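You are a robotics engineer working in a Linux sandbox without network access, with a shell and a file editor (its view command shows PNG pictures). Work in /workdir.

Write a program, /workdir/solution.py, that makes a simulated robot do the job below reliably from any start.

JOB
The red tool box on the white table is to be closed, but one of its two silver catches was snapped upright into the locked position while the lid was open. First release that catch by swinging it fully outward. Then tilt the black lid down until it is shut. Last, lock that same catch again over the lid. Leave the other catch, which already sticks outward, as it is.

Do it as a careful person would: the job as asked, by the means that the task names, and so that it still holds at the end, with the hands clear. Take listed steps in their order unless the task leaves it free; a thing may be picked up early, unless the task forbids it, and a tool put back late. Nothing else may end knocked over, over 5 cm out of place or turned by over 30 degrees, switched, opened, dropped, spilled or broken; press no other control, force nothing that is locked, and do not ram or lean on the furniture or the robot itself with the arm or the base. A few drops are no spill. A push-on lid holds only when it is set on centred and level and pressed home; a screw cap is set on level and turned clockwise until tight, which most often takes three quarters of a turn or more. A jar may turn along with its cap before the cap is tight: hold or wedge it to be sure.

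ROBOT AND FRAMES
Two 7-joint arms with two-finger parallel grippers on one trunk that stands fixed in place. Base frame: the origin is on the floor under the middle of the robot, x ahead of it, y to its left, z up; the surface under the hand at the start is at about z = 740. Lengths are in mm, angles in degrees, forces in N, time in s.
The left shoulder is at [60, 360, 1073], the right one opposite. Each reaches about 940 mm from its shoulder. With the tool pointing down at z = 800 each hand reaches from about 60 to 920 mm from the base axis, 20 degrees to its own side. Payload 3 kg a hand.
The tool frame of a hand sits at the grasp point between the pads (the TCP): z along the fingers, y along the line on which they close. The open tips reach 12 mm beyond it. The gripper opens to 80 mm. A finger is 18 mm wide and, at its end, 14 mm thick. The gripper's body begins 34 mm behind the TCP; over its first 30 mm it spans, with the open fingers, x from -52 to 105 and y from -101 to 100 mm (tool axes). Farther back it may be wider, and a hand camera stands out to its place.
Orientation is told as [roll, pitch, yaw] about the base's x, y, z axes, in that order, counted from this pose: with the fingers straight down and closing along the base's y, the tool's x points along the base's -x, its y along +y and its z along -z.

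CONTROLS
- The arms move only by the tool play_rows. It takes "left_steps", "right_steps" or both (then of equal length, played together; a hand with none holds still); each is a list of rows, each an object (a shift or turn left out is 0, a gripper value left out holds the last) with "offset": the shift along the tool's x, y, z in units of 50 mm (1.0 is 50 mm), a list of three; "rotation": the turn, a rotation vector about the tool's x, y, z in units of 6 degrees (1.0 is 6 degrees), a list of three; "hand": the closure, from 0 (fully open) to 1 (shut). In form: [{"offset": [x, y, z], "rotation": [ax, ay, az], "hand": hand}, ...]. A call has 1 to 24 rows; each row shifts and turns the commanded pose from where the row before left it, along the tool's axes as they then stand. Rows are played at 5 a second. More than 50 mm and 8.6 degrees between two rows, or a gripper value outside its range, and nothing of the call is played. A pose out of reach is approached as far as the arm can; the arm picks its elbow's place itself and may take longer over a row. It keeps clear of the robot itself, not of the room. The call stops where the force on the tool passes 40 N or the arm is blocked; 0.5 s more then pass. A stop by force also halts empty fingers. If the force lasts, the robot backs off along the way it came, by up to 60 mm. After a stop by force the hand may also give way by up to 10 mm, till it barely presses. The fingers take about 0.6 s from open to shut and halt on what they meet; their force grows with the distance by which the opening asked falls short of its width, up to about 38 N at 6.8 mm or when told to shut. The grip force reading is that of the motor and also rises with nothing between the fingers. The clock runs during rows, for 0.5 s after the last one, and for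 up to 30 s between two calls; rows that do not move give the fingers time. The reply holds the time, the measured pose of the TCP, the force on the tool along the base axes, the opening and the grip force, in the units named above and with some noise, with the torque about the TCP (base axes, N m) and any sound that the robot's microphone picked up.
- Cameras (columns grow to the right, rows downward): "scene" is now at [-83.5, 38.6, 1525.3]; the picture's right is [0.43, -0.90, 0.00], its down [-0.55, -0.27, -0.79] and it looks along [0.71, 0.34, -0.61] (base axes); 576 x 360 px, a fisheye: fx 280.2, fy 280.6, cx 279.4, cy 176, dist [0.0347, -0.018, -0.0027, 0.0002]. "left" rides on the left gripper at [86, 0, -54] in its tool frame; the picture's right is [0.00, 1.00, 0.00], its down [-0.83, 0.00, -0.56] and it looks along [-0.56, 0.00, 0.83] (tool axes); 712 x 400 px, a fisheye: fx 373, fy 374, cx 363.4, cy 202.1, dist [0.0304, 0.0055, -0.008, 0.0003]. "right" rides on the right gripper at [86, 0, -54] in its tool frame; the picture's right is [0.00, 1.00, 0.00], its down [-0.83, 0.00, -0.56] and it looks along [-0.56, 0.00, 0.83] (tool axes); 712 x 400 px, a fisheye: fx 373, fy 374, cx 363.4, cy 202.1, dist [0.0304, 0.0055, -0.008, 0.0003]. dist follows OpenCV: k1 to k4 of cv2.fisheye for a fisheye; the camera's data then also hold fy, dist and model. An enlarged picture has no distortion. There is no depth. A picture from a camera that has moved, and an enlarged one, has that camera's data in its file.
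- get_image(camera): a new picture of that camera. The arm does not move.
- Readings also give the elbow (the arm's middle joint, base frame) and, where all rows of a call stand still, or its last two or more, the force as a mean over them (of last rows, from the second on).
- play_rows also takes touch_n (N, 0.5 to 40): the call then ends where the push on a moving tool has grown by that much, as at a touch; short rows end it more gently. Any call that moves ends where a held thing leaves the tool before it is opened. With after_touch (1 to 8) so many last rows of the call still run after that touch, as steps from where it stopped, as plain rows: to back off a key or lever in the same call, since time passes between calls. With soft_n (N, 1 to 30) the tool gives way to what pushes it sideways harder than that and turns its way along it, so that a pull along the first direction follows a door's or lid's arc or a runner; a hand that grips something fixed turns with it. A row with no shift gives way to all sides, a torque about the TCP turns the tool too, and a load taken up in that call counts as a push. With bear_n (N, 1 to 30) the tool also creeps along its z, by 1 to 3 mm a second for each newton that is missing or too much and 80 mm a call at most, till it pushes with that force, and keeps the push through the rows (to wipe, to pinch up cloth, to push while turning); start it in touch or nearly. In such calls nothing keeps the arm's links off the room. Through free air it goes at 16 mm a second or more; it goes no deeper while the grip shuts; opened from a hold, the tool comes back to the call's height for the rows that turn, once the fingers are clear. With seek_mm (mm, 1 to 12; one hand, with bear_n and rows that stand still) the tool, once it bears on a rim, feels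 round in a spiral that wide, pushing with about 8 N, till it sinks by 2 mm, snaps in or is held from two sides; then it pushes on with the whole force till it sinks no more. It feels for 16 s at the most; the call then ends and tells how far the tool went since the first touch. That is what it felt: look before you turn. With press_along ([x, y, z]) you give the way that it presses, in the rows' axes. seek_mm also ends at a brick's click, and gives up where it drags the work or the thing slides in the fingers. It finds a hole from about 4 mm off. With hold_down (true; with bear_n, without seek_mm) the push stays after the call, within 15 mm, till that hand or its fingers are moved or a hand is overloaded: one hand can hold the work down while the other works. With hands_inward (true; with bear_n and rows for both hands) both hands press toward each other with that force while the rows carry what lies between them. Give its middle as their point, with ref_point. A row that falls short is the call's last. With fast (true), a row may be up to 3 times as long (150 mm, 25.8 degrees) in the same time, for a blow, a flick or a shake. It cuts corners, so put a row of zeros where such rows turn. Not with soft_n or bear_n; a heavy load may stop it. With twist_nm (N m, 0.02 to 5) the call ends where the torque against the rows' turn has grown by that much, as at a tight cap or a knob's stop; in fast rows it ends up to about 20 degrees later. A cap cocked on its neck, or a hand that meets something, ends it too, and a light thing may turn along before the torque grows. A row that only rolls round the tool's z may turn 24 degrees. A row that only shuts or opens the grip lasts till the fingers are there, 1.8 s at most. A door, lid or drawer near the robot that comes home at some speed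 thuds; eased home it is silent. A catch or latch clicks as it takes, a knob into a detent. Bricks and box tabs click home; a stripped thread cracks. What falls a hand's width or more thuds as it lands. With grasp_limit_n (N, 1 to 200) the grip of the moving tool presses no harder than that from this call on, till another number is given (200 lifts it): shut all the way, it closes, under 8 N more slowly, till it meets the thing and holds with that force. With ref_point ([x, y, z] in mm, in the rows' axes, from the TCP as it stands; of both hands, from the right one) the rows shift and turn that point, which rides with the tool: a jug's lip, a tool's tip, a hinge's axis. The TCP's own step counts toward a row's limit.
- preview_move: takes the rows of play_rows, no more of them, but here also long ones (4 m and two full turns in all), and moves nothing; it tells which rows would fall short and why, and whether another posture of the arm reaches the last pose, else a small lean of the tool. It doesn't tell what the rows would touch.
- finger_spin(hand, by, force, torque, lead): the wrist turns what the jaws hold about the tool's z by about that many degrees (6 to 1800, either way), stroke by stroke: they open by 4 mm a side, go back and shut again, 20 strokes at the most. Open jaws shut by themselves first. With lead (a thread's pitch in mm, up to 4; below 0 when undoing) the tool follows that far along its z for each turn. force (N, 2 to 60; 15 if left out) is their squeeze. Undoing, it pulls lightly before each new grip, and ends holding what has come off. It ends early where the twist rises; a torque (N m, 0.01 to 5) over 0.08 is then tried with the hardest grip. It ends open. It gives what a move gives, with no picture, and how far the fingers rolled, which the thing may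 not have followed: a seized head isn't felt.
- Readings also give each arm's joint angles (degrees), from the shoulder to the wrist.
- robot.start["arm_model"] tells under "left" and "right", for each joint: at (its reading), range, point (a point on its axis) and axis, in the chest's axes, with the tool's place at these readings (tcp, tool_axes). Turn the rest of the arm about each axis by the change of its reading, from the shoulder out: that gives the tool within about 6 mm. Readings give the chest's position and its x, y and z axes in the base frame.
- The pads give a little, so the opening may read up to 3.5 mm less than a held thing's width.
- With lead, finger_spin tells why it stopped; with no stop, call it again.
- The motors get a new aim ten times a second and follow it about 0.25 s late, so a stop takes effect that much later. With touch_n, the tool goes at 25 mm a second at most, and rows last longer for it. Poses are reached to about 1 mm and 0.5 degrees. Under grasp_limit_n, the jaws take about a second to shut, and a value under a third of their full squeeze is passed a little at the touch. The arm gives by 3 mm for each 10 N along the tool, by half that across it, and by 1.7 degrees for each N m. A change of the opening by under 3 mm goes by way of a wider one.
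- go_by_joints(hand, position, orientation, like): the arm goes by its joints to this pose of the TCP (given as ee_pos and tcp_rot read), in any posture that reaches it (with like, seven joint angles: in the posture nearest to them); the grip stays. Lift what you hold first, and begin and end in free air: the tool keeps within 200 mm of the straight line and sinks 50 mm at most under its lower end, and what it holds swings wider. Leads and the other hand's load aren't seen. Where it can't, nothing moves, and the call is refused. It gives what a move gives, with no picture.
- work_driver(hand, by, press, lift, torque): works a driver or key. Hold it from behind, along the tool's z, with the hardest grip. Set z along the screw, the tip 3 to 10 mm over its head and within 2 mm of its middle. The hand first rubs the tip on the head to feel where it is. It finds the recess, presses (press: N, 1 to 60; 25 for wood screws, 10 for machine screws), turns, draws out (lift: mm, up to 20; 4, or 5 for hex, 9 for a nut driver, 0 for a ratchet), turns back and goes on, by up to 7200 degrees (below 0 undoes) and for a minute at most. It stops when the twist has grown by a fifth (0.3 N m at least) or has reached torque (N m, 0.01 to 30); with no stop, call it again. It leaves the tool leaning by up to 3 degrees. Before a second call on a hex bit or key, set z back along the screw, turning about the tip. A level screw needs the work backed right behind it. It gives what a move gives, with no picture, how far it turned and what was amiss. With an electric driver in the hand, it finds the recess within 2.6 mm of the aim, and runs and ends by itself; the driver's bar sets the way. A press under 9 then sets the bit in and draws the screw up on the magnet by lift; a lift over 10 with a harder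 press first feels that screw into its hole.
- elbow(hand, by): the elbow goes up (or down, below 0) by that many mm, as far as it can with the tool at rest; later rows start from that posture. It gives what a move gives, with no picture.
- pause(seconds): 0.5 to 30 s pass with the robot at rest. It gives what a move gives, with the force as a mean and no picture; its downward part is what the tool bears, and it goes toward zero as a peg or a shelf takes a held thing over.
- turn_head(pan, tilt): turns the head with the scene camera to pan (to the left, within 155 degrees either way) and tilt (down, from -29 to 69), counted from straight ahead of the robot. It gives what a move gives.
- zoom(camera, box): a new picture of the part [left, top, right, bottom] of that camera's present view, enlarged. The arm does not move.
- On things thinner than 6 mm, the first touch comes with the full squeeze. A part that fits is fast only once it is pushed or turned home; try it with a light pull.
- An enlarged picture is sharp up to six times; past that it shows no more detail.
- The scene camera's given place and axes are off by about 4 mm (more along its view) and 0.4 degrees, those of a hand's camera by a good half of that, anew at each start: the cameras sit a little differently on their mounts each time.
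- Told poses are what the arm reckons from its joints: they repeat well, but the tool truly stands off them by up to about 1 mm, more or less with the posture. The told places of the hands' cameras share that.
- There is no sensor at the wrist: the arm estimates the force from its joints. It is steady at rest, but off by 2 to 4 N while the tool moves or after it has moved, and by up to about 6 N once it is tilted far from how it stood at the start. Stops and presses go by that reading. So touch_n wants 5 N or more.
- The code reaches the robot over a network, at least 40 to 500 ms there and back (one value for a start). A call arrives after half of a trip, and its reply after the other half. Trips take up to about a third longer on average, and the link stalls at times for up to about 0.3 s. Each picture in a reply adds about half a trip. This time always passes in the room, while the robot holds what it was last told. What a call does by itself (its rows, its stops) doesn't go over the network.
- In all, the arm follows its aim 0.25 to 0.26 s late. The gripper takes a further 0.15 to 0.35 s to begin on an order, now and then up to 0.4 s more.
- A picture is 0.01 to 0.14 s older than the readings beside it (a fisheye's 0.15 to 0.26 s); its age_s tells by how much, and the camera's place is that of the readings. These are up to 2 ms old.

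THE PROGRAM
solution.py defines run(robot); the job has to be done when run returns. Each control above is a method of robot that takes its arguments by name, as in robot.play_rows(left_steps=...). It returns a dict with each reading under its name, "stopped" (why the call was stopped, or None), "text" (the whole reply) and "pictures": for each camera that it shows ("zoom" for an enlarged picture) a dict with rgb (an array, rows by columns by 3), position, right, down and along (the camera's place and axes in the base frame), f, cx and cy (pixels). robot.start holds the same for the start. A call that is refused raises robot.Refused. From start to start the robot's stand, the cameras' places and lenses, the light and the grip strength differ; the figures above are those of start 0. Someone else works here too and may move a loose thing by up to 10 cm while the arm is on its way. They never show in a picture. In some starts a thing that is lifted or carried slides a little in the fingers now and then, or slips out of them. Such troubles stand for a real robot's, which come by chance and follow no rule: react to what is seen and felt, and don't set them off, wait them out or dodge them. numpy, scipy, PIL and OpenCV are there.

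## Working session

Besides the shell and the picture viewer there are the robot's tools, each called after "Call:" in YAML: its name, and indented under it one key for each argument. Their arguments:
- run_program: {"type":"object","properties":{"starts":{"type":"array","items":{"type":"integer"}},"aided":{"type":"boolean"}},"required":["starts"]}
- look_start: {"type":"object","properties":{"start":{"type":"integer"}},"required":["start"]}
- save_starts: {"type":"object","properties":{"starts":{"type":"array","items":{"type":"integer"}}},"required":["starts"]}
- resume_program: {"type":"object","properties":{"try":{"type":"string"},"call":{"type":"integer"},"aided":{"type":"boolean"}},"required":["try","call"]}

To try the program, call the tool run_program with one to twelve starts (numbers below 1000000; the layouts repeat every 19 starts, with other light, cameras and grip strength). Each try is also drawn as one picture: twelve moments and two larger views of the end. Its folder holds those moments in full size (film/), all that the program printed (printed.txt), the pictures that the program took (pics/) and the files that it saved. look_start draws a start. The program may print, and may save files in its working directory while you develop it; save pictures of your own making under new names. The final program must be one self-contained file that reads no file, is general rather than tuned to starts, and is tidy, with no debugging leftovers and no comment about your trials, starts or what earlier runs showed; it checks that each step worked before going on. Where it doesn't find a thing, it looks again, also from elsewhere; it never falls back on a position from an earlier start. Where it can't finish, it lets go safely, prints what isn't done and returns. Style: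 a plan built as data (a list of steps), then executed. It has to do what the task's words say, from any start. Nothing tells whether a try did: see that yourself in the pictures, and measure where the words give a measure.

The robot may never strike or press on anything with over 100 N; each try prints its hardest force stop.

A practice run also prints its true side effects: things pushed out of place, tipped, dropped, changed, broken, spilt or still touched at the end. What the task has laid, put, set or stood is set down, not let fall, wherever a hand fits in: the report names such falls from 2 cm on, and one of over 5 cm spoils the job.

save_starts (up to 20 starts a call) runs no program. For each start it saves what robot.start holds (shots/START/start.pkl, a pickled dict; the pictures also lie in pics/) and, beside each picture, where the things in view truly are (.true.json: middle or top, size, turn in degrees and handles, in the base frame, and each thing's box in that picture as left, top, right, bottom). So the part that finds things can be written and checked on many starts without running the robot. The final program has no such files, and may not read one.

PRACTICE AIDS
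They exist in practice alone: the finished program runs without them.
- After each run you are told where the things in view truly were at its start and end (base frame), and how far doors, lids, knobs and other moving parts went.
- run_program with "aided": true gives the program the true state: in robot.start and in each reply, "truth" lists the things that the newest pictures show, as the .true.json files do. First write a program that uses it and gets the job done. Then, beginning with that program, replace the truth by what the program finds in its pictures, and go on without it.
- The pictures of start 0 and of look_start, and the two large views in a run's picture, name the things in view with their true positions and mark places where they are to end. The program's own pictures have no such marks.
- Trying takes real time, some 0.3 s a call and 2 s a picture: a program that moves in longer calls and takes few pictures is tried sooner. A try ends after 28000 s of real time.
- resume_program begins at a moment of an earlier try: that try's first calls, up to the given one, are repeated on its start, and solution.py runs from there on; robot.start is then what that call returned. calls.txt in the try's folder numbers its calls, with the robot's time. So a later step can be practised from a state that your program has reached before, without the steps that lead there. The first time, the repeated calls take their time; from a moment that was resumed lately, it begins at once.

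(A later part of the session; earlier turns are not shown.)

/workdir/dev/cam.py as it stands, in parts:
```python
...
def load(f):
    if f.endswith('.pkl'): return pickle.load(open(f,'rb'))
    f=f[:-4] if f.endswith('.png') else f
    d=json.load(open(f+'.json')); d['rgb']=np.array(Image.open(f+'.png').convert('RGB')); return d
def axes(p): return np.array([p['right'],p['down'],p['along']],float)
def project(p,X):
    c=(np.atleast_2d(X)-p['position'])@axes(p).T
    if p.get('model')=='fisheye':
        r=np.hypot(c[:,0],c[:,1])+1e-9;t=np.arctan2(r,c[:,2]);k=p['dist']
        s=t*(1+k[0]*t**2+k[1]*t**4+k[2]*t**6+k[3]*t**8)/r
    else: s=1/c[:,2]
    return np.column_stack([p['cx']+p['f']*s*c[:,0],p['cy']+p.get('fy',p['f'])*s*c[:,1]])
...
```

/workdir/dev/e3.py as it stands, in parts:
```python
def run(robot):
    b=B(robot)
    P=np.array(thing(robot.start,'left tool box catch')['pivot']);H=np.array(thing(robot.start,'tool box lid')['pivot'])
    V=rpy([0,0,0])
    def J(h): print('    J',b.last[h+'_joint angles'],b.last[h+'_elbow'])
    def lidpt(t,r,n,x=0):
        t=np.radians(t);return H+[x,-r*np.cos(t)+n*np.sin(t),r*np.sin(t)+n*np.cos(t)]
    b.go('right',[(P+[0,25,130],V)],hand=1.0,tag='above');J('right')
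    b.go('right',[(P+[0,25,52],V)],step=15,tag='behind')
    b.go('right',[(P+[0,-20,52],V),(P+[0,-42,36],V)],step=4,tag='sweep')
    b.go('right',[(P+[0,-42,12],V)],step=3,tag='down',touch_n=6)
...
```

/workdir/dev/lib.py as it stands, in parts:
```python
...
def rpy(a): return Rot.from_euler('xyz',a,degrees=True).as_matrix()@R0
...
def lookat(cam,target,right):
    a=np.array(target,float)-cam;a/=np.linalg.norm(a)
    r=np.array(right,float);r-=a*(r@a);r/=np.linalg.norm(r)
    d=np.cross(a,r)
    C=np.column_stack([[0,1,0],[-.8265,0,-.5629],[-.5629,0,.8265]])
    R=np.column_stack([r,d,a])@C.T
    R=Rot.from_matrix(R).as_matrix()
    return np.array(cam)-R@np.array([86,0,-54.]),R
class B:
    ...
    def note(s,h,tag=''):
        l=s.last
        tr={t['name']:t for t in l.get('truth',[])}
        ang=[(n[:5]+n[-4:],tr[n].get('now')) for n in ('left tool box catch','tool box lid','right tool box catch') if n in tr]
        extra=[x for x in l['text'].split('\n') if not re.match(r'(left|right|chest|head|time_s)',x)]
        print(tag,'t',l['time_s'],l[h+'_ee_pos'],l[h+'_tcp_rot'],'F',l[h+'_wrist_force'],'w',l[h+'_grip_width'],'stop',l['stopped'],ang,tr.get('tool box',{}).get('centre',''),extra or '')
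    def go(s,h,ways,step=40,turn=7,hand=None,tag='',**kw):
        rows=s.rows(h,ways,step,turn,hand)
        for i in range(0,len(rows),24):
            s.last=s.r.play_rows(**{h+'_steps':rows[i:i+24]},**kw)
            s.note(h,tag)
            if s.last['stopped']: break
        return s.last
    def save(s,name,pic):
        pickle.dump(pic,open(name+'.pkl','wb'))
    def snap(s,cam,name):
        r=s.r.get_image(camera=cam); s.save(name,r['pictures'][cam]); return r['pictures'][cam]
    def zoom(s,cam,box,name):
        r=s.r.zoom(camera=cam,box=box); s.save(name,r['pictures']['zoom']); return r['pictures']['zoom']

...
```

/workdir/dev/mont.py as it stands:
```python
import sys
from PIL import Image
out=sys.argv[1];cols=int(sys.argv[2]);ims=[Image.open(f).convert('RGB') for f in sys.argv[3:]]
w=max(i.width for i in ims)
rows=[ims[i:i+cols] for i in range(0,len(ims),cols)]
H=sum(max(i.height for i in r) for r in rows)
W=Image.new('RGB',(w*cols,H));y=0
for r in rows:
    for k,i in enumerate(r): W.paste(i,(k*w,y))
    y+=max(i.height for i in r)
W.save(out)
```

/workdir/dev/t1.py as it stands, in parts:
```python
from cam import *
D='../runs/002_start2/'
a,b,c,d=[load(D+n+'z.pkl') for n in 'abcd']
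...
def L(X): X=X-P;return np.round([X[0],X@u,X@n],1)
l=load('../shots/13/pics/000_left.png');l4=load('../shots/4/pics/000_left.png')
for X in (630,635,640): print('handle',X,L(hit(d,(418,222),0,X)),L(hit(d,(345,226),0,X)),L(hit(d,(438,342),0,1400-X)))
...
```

View /workdir/runs/004_start0/film.png

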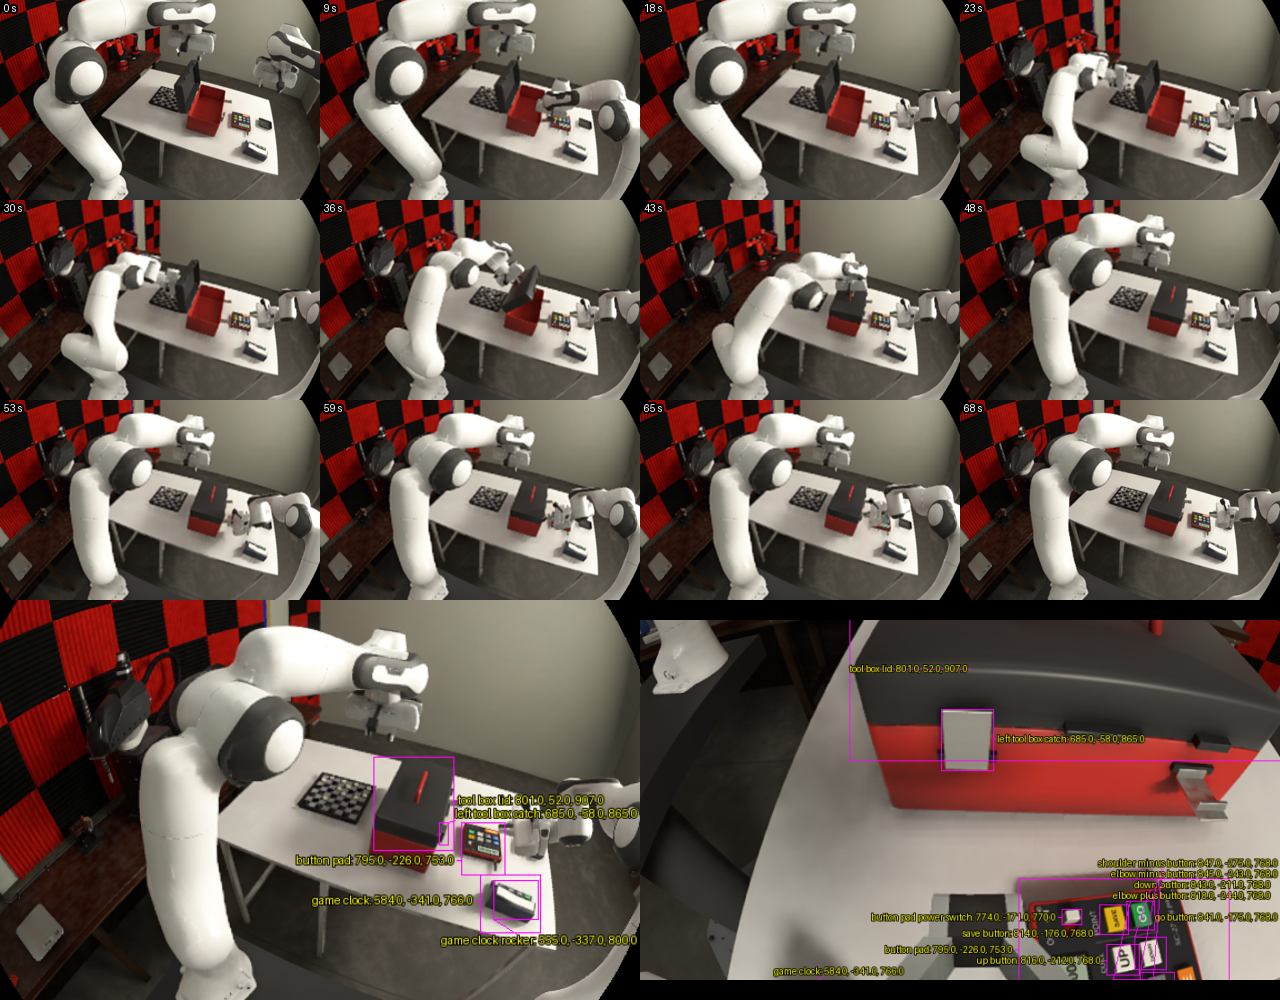

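```bash
cd /workdir/runs/004_start0/pics; python3 /workdir/dev/mont.py /workdir/dev/v.png 2 010_right.png 013_left.png 019_left.png 030_left.png 031_right.png 045_right.png
```

```text
(no output)
```

View /workdir/dev/v.png

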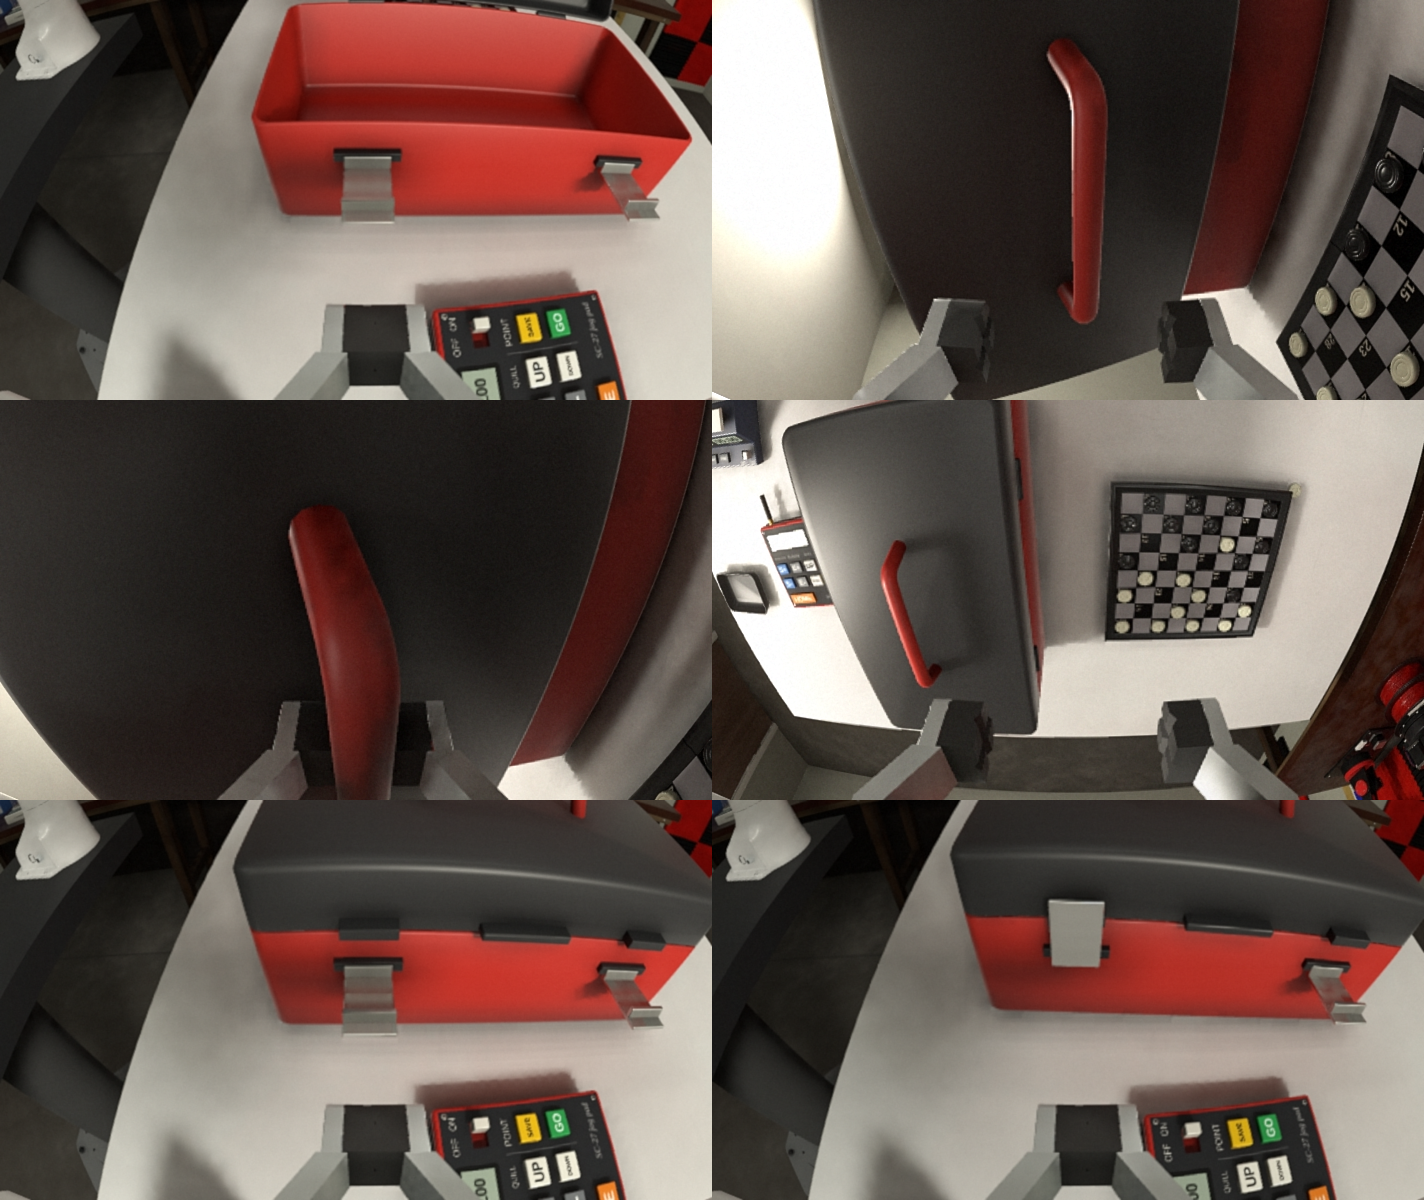

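```bash
cd /workdir/dev; cat > calib.py <<'E'
from cam import *
import cv2,glob,sys
from scipy.ndimage import map_coordinates
from scipy.optimize import least_squares
from scipy.spatial.transform import Rotation as Rot
# frame: origin under hinge middle on table
def loop(d):
    L,yf,yb,rc=d[:4];pts=[];ns=[]
    cs=[(L-rc,yb-rc),(-L+rc,yb-rc),(-L+rc,yf+rc),(L-rc,yf+rc)]
    for i in range(4):
        c=np.array(cs[i]);c2=np.array(cs[(i+1)%4])
        for a in np.radians(90*i+np.linspace(0,90,10)):
            n=np.array([np.cos(a),np.sin(a)]);pts.append(c+rc*n);ns.append(n)
        m=30 if i%2==0 else 15
        for t in np.linspace(0,1,m+2)[1:-1]: pts.append(c+(c2-c)*t+rc*n);ns.append(n)
    return np.array(pts),np.array(ns)
def spec(d,cam,shut):
    q,n=loop(d);f=((cam[:2]-q)*n).sum(1)>0;S=[]
    for i in range(len(q)):
        if f[i]: S.append((i,0.,-1,1))
        if f[i]==shut: S.append((i,1.,1,-1 if shut else 1))
        if f[i] and not(f[i-1] and f[(i+1)%len(q)]):
            for h in np.linspace(.15,.85,8): S.append((i,h,0,1))
    return np.array(S)
def pts(d,S):
    q,n=loop(d);i=S[:,0].astype(int)
    P=np.column_stack([q[i],d[5]+(d[4]-d[5])*S[:,1]]);D=np.column_stack([n[i]*S[:,3:4],S[:,2]])
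    T=np.column_stack([-n[i,1],n[i,0],0*i]);T[S[:,2]==0]=[0,0,1]
    return P,D,T
def edges(p,P,D,T,k):
    im=p['rgb'].astype(float);red=im[...,0]-(im[...,1]+im[...,2])/2;fr=red/(im[...,0]+15)
    u=project(p,P);t=project(p,P+T)-u;n=np.column_stack([-t[:,1],t[:,0]]);n/=np.linalg.norm(n,axis=1)[:,None]
    n*=np.sign(((project(p,P+D)-u)*n).sum(1))[:,None]
    s=np.arange(-k-3,k+3.01,.5);g=u[:,None]+s[None,:,None]*n[:,None]
    A=map_coordinates(red,[g[...,1],g[...,0]],order=1,cval=np.nan);F=map_coordinates(fr,[g[...,1],g[...,0]],order=1,cval=np.nan)
    dr=A[:,4:-8]-A[:,8:-4];ok=(F[:,:-12]>.4)&(F[:,12:]<.25)
    dr=np.nan_to_num(dr);j=np.argmax(dr*ok,1);r=np.arange(len(j));good=ok[r,j]&(j>0)&(j<dr.shape[1]-1)&(dr[r,j]>8)
    j=np.clip(j,1,dr.shape[1]-2);a,b,c=dr[r,j-1],dr[r,j],dr[r,j+1]
    off=s[6:-6][j]+.5*np.clip(.5*(a-c)/np.minimum(a-2*b+c,-1e-6),-1,1)
    return u+off[:,None]*n,n,good
def pert(p,e):
    q=dict(p);A=axes(p);R=Rot.from_rotvec(np.radians(e[3:])@A).as_matrix()
    q['position']=np.array(p['position'])+e[:3]@A
    for k in('right','down','along'): q[k]=R@np.array(p[k])
    return q
if __name__=='__main__':
    V=[]
    for s in range(19):
        H=[t for t in json.load(open(f'../shots/{s}/pics/000_left.true.json'))['things'] if t['name']=='tool box lid'][0]['pivot']
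        for c in('left','right','scene'): V.append((load(f'../shots/{s}/pics/000_{c}.png'),np.array([H[0],H[1],740.]),c))
    for f in ('002_start2/a','002_start2/c'): V.append((load('../runs/'+f+'.pkl'),np.array([700,56,740.]),'near'))
    V.append((load('../runs/004_start0/look1.pkl'),np.array([800,156,740.]),'near'))
    d=np.array([200,-209,-4,12,123,1.]);E=np.zeros((len(V),6))
    for k in (6,3,2):
        obs=[]
        for (p,o,c),e in zip(V,E):
            S=spec(d,np.array(p['position'])-o,False);P,D,T=pts(d,S);u,n,g=edges(pert(p,e),P+o,D,T,k);obs.append((S[g],u[g],n[g]))
        def res(d,i,e):
            p,o,c=V[i];S,u,n=obs[i];r=((project(pert(p,e),pts(d,S)[0]+o)-u)*n).sum(1)
            r=np.sign(r)*np.sqrt(2*.5**2*np.log1p((r/.5)**2)/2)
            m=2 if c=='scene' else 1
            return np.r_[r/1.0,e[:3]/1.5/m,e[3:]/.2/m]
        from scipy.sparse import lil_matrix
        ns=[len(o[0])+6 for o in obs];J=lil_matrix((sum(ns),6+E.size));J[:,:6]=1;a=0
        for i,n in enumerate(ns): J[a:a+n,6+6*i:12+6*i]=1;a+=n
        r=least_squares(lambda x:np.concatenate([res(x[:6],i,x[6+6*i:12+6*i]) for i in range(len(V))]),np.r_[d,E.ravel()],jac_sparsity=J,max_nfev=15,x_scale='jac')
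        d=r.x[:6];E=r.x[6:].reshape(-1,6);print(d.round(2),np.mean(ns),r.fun.std())
    for c in('left','right','scene','near'):
        e=E[[v[2]==c for v in V]];print(c,e.mean(0).round(2),e.std(0).round(2))
E
time python3 calib.py
```

```text
[ 198.97 -211.15   -4.5    15.44  122.24    7.2 ] 122.85 0.3823726930992666
[ 198.85 -210.99   -4.32   14.85  122.32    6.86] 122.58333333333333 0.3409892945476871
[ 199.03 -210.99   -4.2    15.16  122.3     7.  ] 119.83333333333333 0.31837459658196937
left [ 0.16  0.38 -0.65 -0.04  0.04 -0.04] [0.78 0.64 1.35 0.14 0.13 0.08]
right [-0.02  0.03  0.83 -0.05 -0.02 -0.05] [0.74 0.56 1.74 0.1  0.14 0.13]
scene [ 0.59  0.55 -0.46  0.    0.17  0.07] [1.07 0.97 2.92 0.24 0.2  0.17]
near [-2.11  0.74  1.52  0.05 -0.2   0.02] [0.51 0.34 1.48 0.04 0.13 0.19]
real	0m38.194s
user	0m31.774s
sys	0m0.503s
```

```bash
cd /workdir/dev; python3 - <<'E'
s=open('calib.py').read()
s=s.replace("def pts(d,S):","def pts(d,S,cam):")
s=s.replace("    T=np.column_stack([-n","""    b=S[:,1]==0;rho=d[6];el=np.arctan2(cam[2]-rho,((cam[:2]-q[i])*n[i]).sum(1)+rho)
    P[b,:2]+=(n[i]*(rho*(np.sin(el)-1))[:,None])[b];P[b,2]+=(rho*(1-np.cos(el)))[b]
    T=np.column_stack([-n""")
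s=s.replace("pts(d,S);","pts(d,S,np.array(p['position'])-o);").replace("pts(d,S)[0]","pts(d,S,np.array(p['position'])-o)[0]")
s=s.replace("[200,-209,-4,12,123,1.]","[199,-211,-4,15,122.3,2,8.]").replace("(6,3,2)","(5,2)")
s=s.replace("6+E.size","7+E.size").replace("J[:,:6]","J[:,:7]").replace("6+6*i:12+6*i","7+6*i:13+6*i").replace("x[:6]","x[:7]").replace("x[6:]","x[7:]")
open('calib.py','w').write(s)
E
python3 calib.py
cat > t2.py <<'E'
from calib import *
V=[(load('../runs/002_start2/dz.pkl'),[700,56,864],105),(load('../runs/004_start0/handle.pkl'),[800,156,864],105),(load('../runs/004_start0/shut.pkl'),[800,148,864],0),
(load('../shots/13/pics/000_left.png'),[750,106,864],105),(load('../shots/4/pics/000_left.png'),[800,156,864],105),(load('../runs/004_start0/held.pkl'),[800,156,864],102.8)]
def W(H,t,x,r,n):
    t=np.radians(t);return np.column_stack([H[0]+x,H[1]-r*np.cos(t)+n*np.sin(t)+0*x,H[2]+r*np.sin(t)+n*np.cos(t)+0*x])
def geo(d,p,H,t):
    x=np.linspace(-45,45,15);C=W(H,t,x,d[0],d[1]);T=np.tile([1.,0,0],(15,1))
    v=C-p['position'];D=np.cross(v,T);D/=np.linalg.norm(D,axis=1)[:,None]
    P=[C+D*d[2],C-D*d[2]];Ds=[D,-D];Ts=[T,T]
    for sx in(-1,1):
        n=np.linspace(57,66,4);C=W(H,t,0*n+sx*d[3],d[0],n);T=W([0,0,0],t,0*n,0,1+0*n)
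        v=C-p['position'];D=np.cross(v,T);D/=np.linalg.norm(D,axis=1)[:,None]
        P+=[C+D*d[2],C-D*d[2]];Ds+=[D,-D];Ts+=[T,T]
    return np.vstack(P),np.vstack(Ds),np.vstack(Ts)
d=np.array([106,80,7,65.])
for k in(14,8,5):
    obs=[]
    for p,H,t in V:
        u,n,g=edges(p,*geo(d,p,H,t),k*(2 if p['f']>500 else 1));obs.append((u,n,g))
    def res(d,each=False):
        o=[]
        for (p,H,t),(u,n,g) in zip(V,obs):
            P=geo(d,p,H,t)[0];o.append((((project(p,P)-u)*n).sum(1)*np.linalg.norm(P-p['position'],axis=1)/p['f'])[g])
        return o if each else np.concatenate(o)
    d=least_squares(res,d,loss='soft_l1').x;print(d.round(1),[(len(o),np.abs(o).mean().round(1)) for o in res(d,True)])
p=load('../runs/004_start0/look2.pkl')
for n,uv in dict(lidtop=(400,60),rim=(300,133),keeperTL=(339,120),keeperBR=(398,140),tabL=(481,138),tabR=(570,141)).items(): print(n,hit(p,uv,1,148-211),hit(p,uv,1,148-222))
E
python3 t2.py
```

```text
[ 1.9884e+02 -2.1124e+02 -4.3600e+00  1.5650e+01  1.2251e+02 -5.0000e-02
  1.0370e+01] 123.93333333333334 0.37368065091202785
[ 1.9891e+02 -2.1108e+02 -4.1700e+00  1.5260e+01  1.2261e+02 -1.7000e-01
  1.0250e+01] 119.81666666666666 0.3161843840083651
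left [ 0.08  0.46 -0.63 -0.04  0.03 -0.04] [0.76 0.63 1.34 0.14 0.13 0.08]
right [ 0.13  0.09  0.98 -0.05 -0.01 -0.03] [0.76 0.56 1.8  0.1  0.14 0.13]
scene [ 0.54  0.69 -0.81  0.01  0.17  0.07] [1.11 1.04 2.99 0.24 0.2  0.18]
near [-2.1   0.18  0.71  0.01 -0.2   0.02] [0.36 0.44 1.05 0.   0.13 0.19]
[106.6  87.7   6.7  73. ] [(42, np.float64(1.4)), (37, np.float64(0.3)), (43, np.float64(0.5)), (30, np.float64(0.4)), (34, np.float64(2.5)), (15, np.float64(0.7))]
[106.6  87.7   6.7  74.4] [(41, np.float64(1.5)), (38, np.float64(0.6)), (41, np.float64(0.5)), (30, np.float64(0.4)), (34, np.float64(2.4)), (10, np.float64(0.7))]
[106.6  87.7   6.7  74.7] [(41, np.float64(1.5)), (37, np.float64(0.6)), (41, np.float64(0.5)), (30, np.float64(0.4)), (34, np.float64(2.2)), (8, np.float64(0.5))]
lidtop [711.1 -63.  922.2] [709.8 -74.  929.3]
rim [645.6 -63.  863.1] [648.1 -74.  873.7]
keeperTL [673.4 -63.  874.6] [674.3 -74.  884.5]
keeperBR [714.3 -63.  855.5] [712.8 -74.  866.5]
tabL [774.6 -63.  859. ] [769.6 -74.  869.8]
tabR [849. -63. 860.] [839.6 -74.  870.7]
```

```bash
cd /workdir; grep ^home runs/004_start0/printed.txt | cut -c200-400; cat > dev/e4.py <<'E'
def run(robot):
    b=B(robot)
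    T=np.array([520,120,1200.])
    b.go('left',[(T,rpy([0,0,90]))],hand=0.75)
    p,R=lookat(T+[0,-230,10],T+[0,0,10],[1,0,0])
    b.go('right',[(p+[0,-100,0],R),(p,R)])
    b.note('left')
    z=b.zoom('right',[293,132,433,272],'f1');b.snap('right','f0')
    b.go('left',[(T+[0,30,0],rpy([0,0,0]))],hand=0.75)
    z=b.zoom('right',[293,132,433,272],'f2');b.snap('right','f3')
E
cat dev/lib.py dev/e4.py > solution.py
```

```text
 the row's line, as far along as the tool got [('left atch', 80.0), ('tool  lid', 4.1), ('rightatch', 80.0)] [800.0, 42.0, 801.0] ["stopped in row 6 (left hand): the force on the tool changed by as muc
```

Call:
run_program:
  starts: [2]

```text
start 2: the program ran to its end; ended at 13 s after 7 calls; force stops 0; side effects: none; picture: runs/005_start2/film.png
truly, at the start (base frame, mm): left tool box catch middle [588.0, -168.0, 865.0], turned to 0.0 degrees (shut 0.0, open 80.0); tool box lid middle [700.0, 125.0, 959.0], turned to 105.0 degrees (shut 0.0, open 105.0); game clock rocker middle [455.0, -437.0, 800.0], turned to -5.0 degrees (shut -5.0, open 5.0)
truly, at the end (base frame, mm): left tool box catch middle [588.0, -168.0, 865.0], turned to 0.0 degrees (shut 0.0, open 80.0); tool box lid middle [700.0, 125.0, 959.0], turned to 105.0 degrees (shut 0.0, open 105.0); tool box middle [700.0, -53.0, 801.0], turned 0.0 degrees
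truly, parts that move: left tool box catch turns from 0 (shut) to 80 (open) degrees: 0 at the start, 0 to 0 on the way, 0 at the end; tool box lid turns from 0 (shut) to 105 (open) degrees: 105 at the start, 105 to 105 on the way, 105 at the end; game clock rocker turns from -5 (shut) to 5 (open) degrees: -5 at the start, -5 to -5 on the way, -5 at the end
 t 3.2 [519.6, 120.1, 1200.2] [-0.1, 0.0, 90.1] F [0.5, 0.6, 0.8] w 19.4 stop None []  
 t 8.6 [519.9, -16.5, 1169.4] [-179.9, 55.8, 90.2] F [6.5, -0.9, -0.1] w 79.9 stop None []  
 t 8.6 [519.7, 120.0, 1200.1] [0.0, 0.0, 89.9] F [1.1, 0.3, 1.0] w 19.4 stop None []  
 t 12.2 [520.1, 149.7, 1199.9] [0.0, 0.1, -0.2] F [-0.2, -0.4, 0.4] w 19.4 stop None []
```

```bash
cd /workdir/dev; cat > t3.py <<'E'
from cam import *
import cv2
out=[]
for n,T,ax in(('f1',[519.7,120,1200.1],0),('f2',[520.1,149.7,1199.9],0)):
    p=load(f'../runs/005_start2/{n}.pkl');T=np.array(T,float)
    gx,gz=np.meshgrid(np.arange(-45,45,1/7),np.arange(65,-20,-1/7))
    y=T[1]-(9 if n=='f1' else 24)
    X=np.column_stack([T[0]+gx.ravel(),0*gx.ravel()+y,T[2]+gz.ravel()]);uv=project(p,X).astype(np.float32)
    im=cv2.remap(p['rgb'],uv[:,0].reshape(gx.shape),uv[:,1].reshape(gx.shape),cv2.INTER_LINEAR)
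    im=(255*(im/255.)**.6).astype(np.uint8)
    for z in range(-20,65,10):
        v=int((65-z)*7);cv2.line(im,(0,v),(640,v),(0,255,0) if z else (255,0,0),1);cv2.putText(im,str(z),(2,v-2),0,.4,(0,255,0))
    for x in range(-40,45,10): u=int((x+45)*7);cv2.line(im,(u,580),(u,600),(0,255,0),1)
    out.append(im)
Image.fromarray(np.hstack(out)).save('v.png')
E
python3 t3.py
```

```text
(no output)
```

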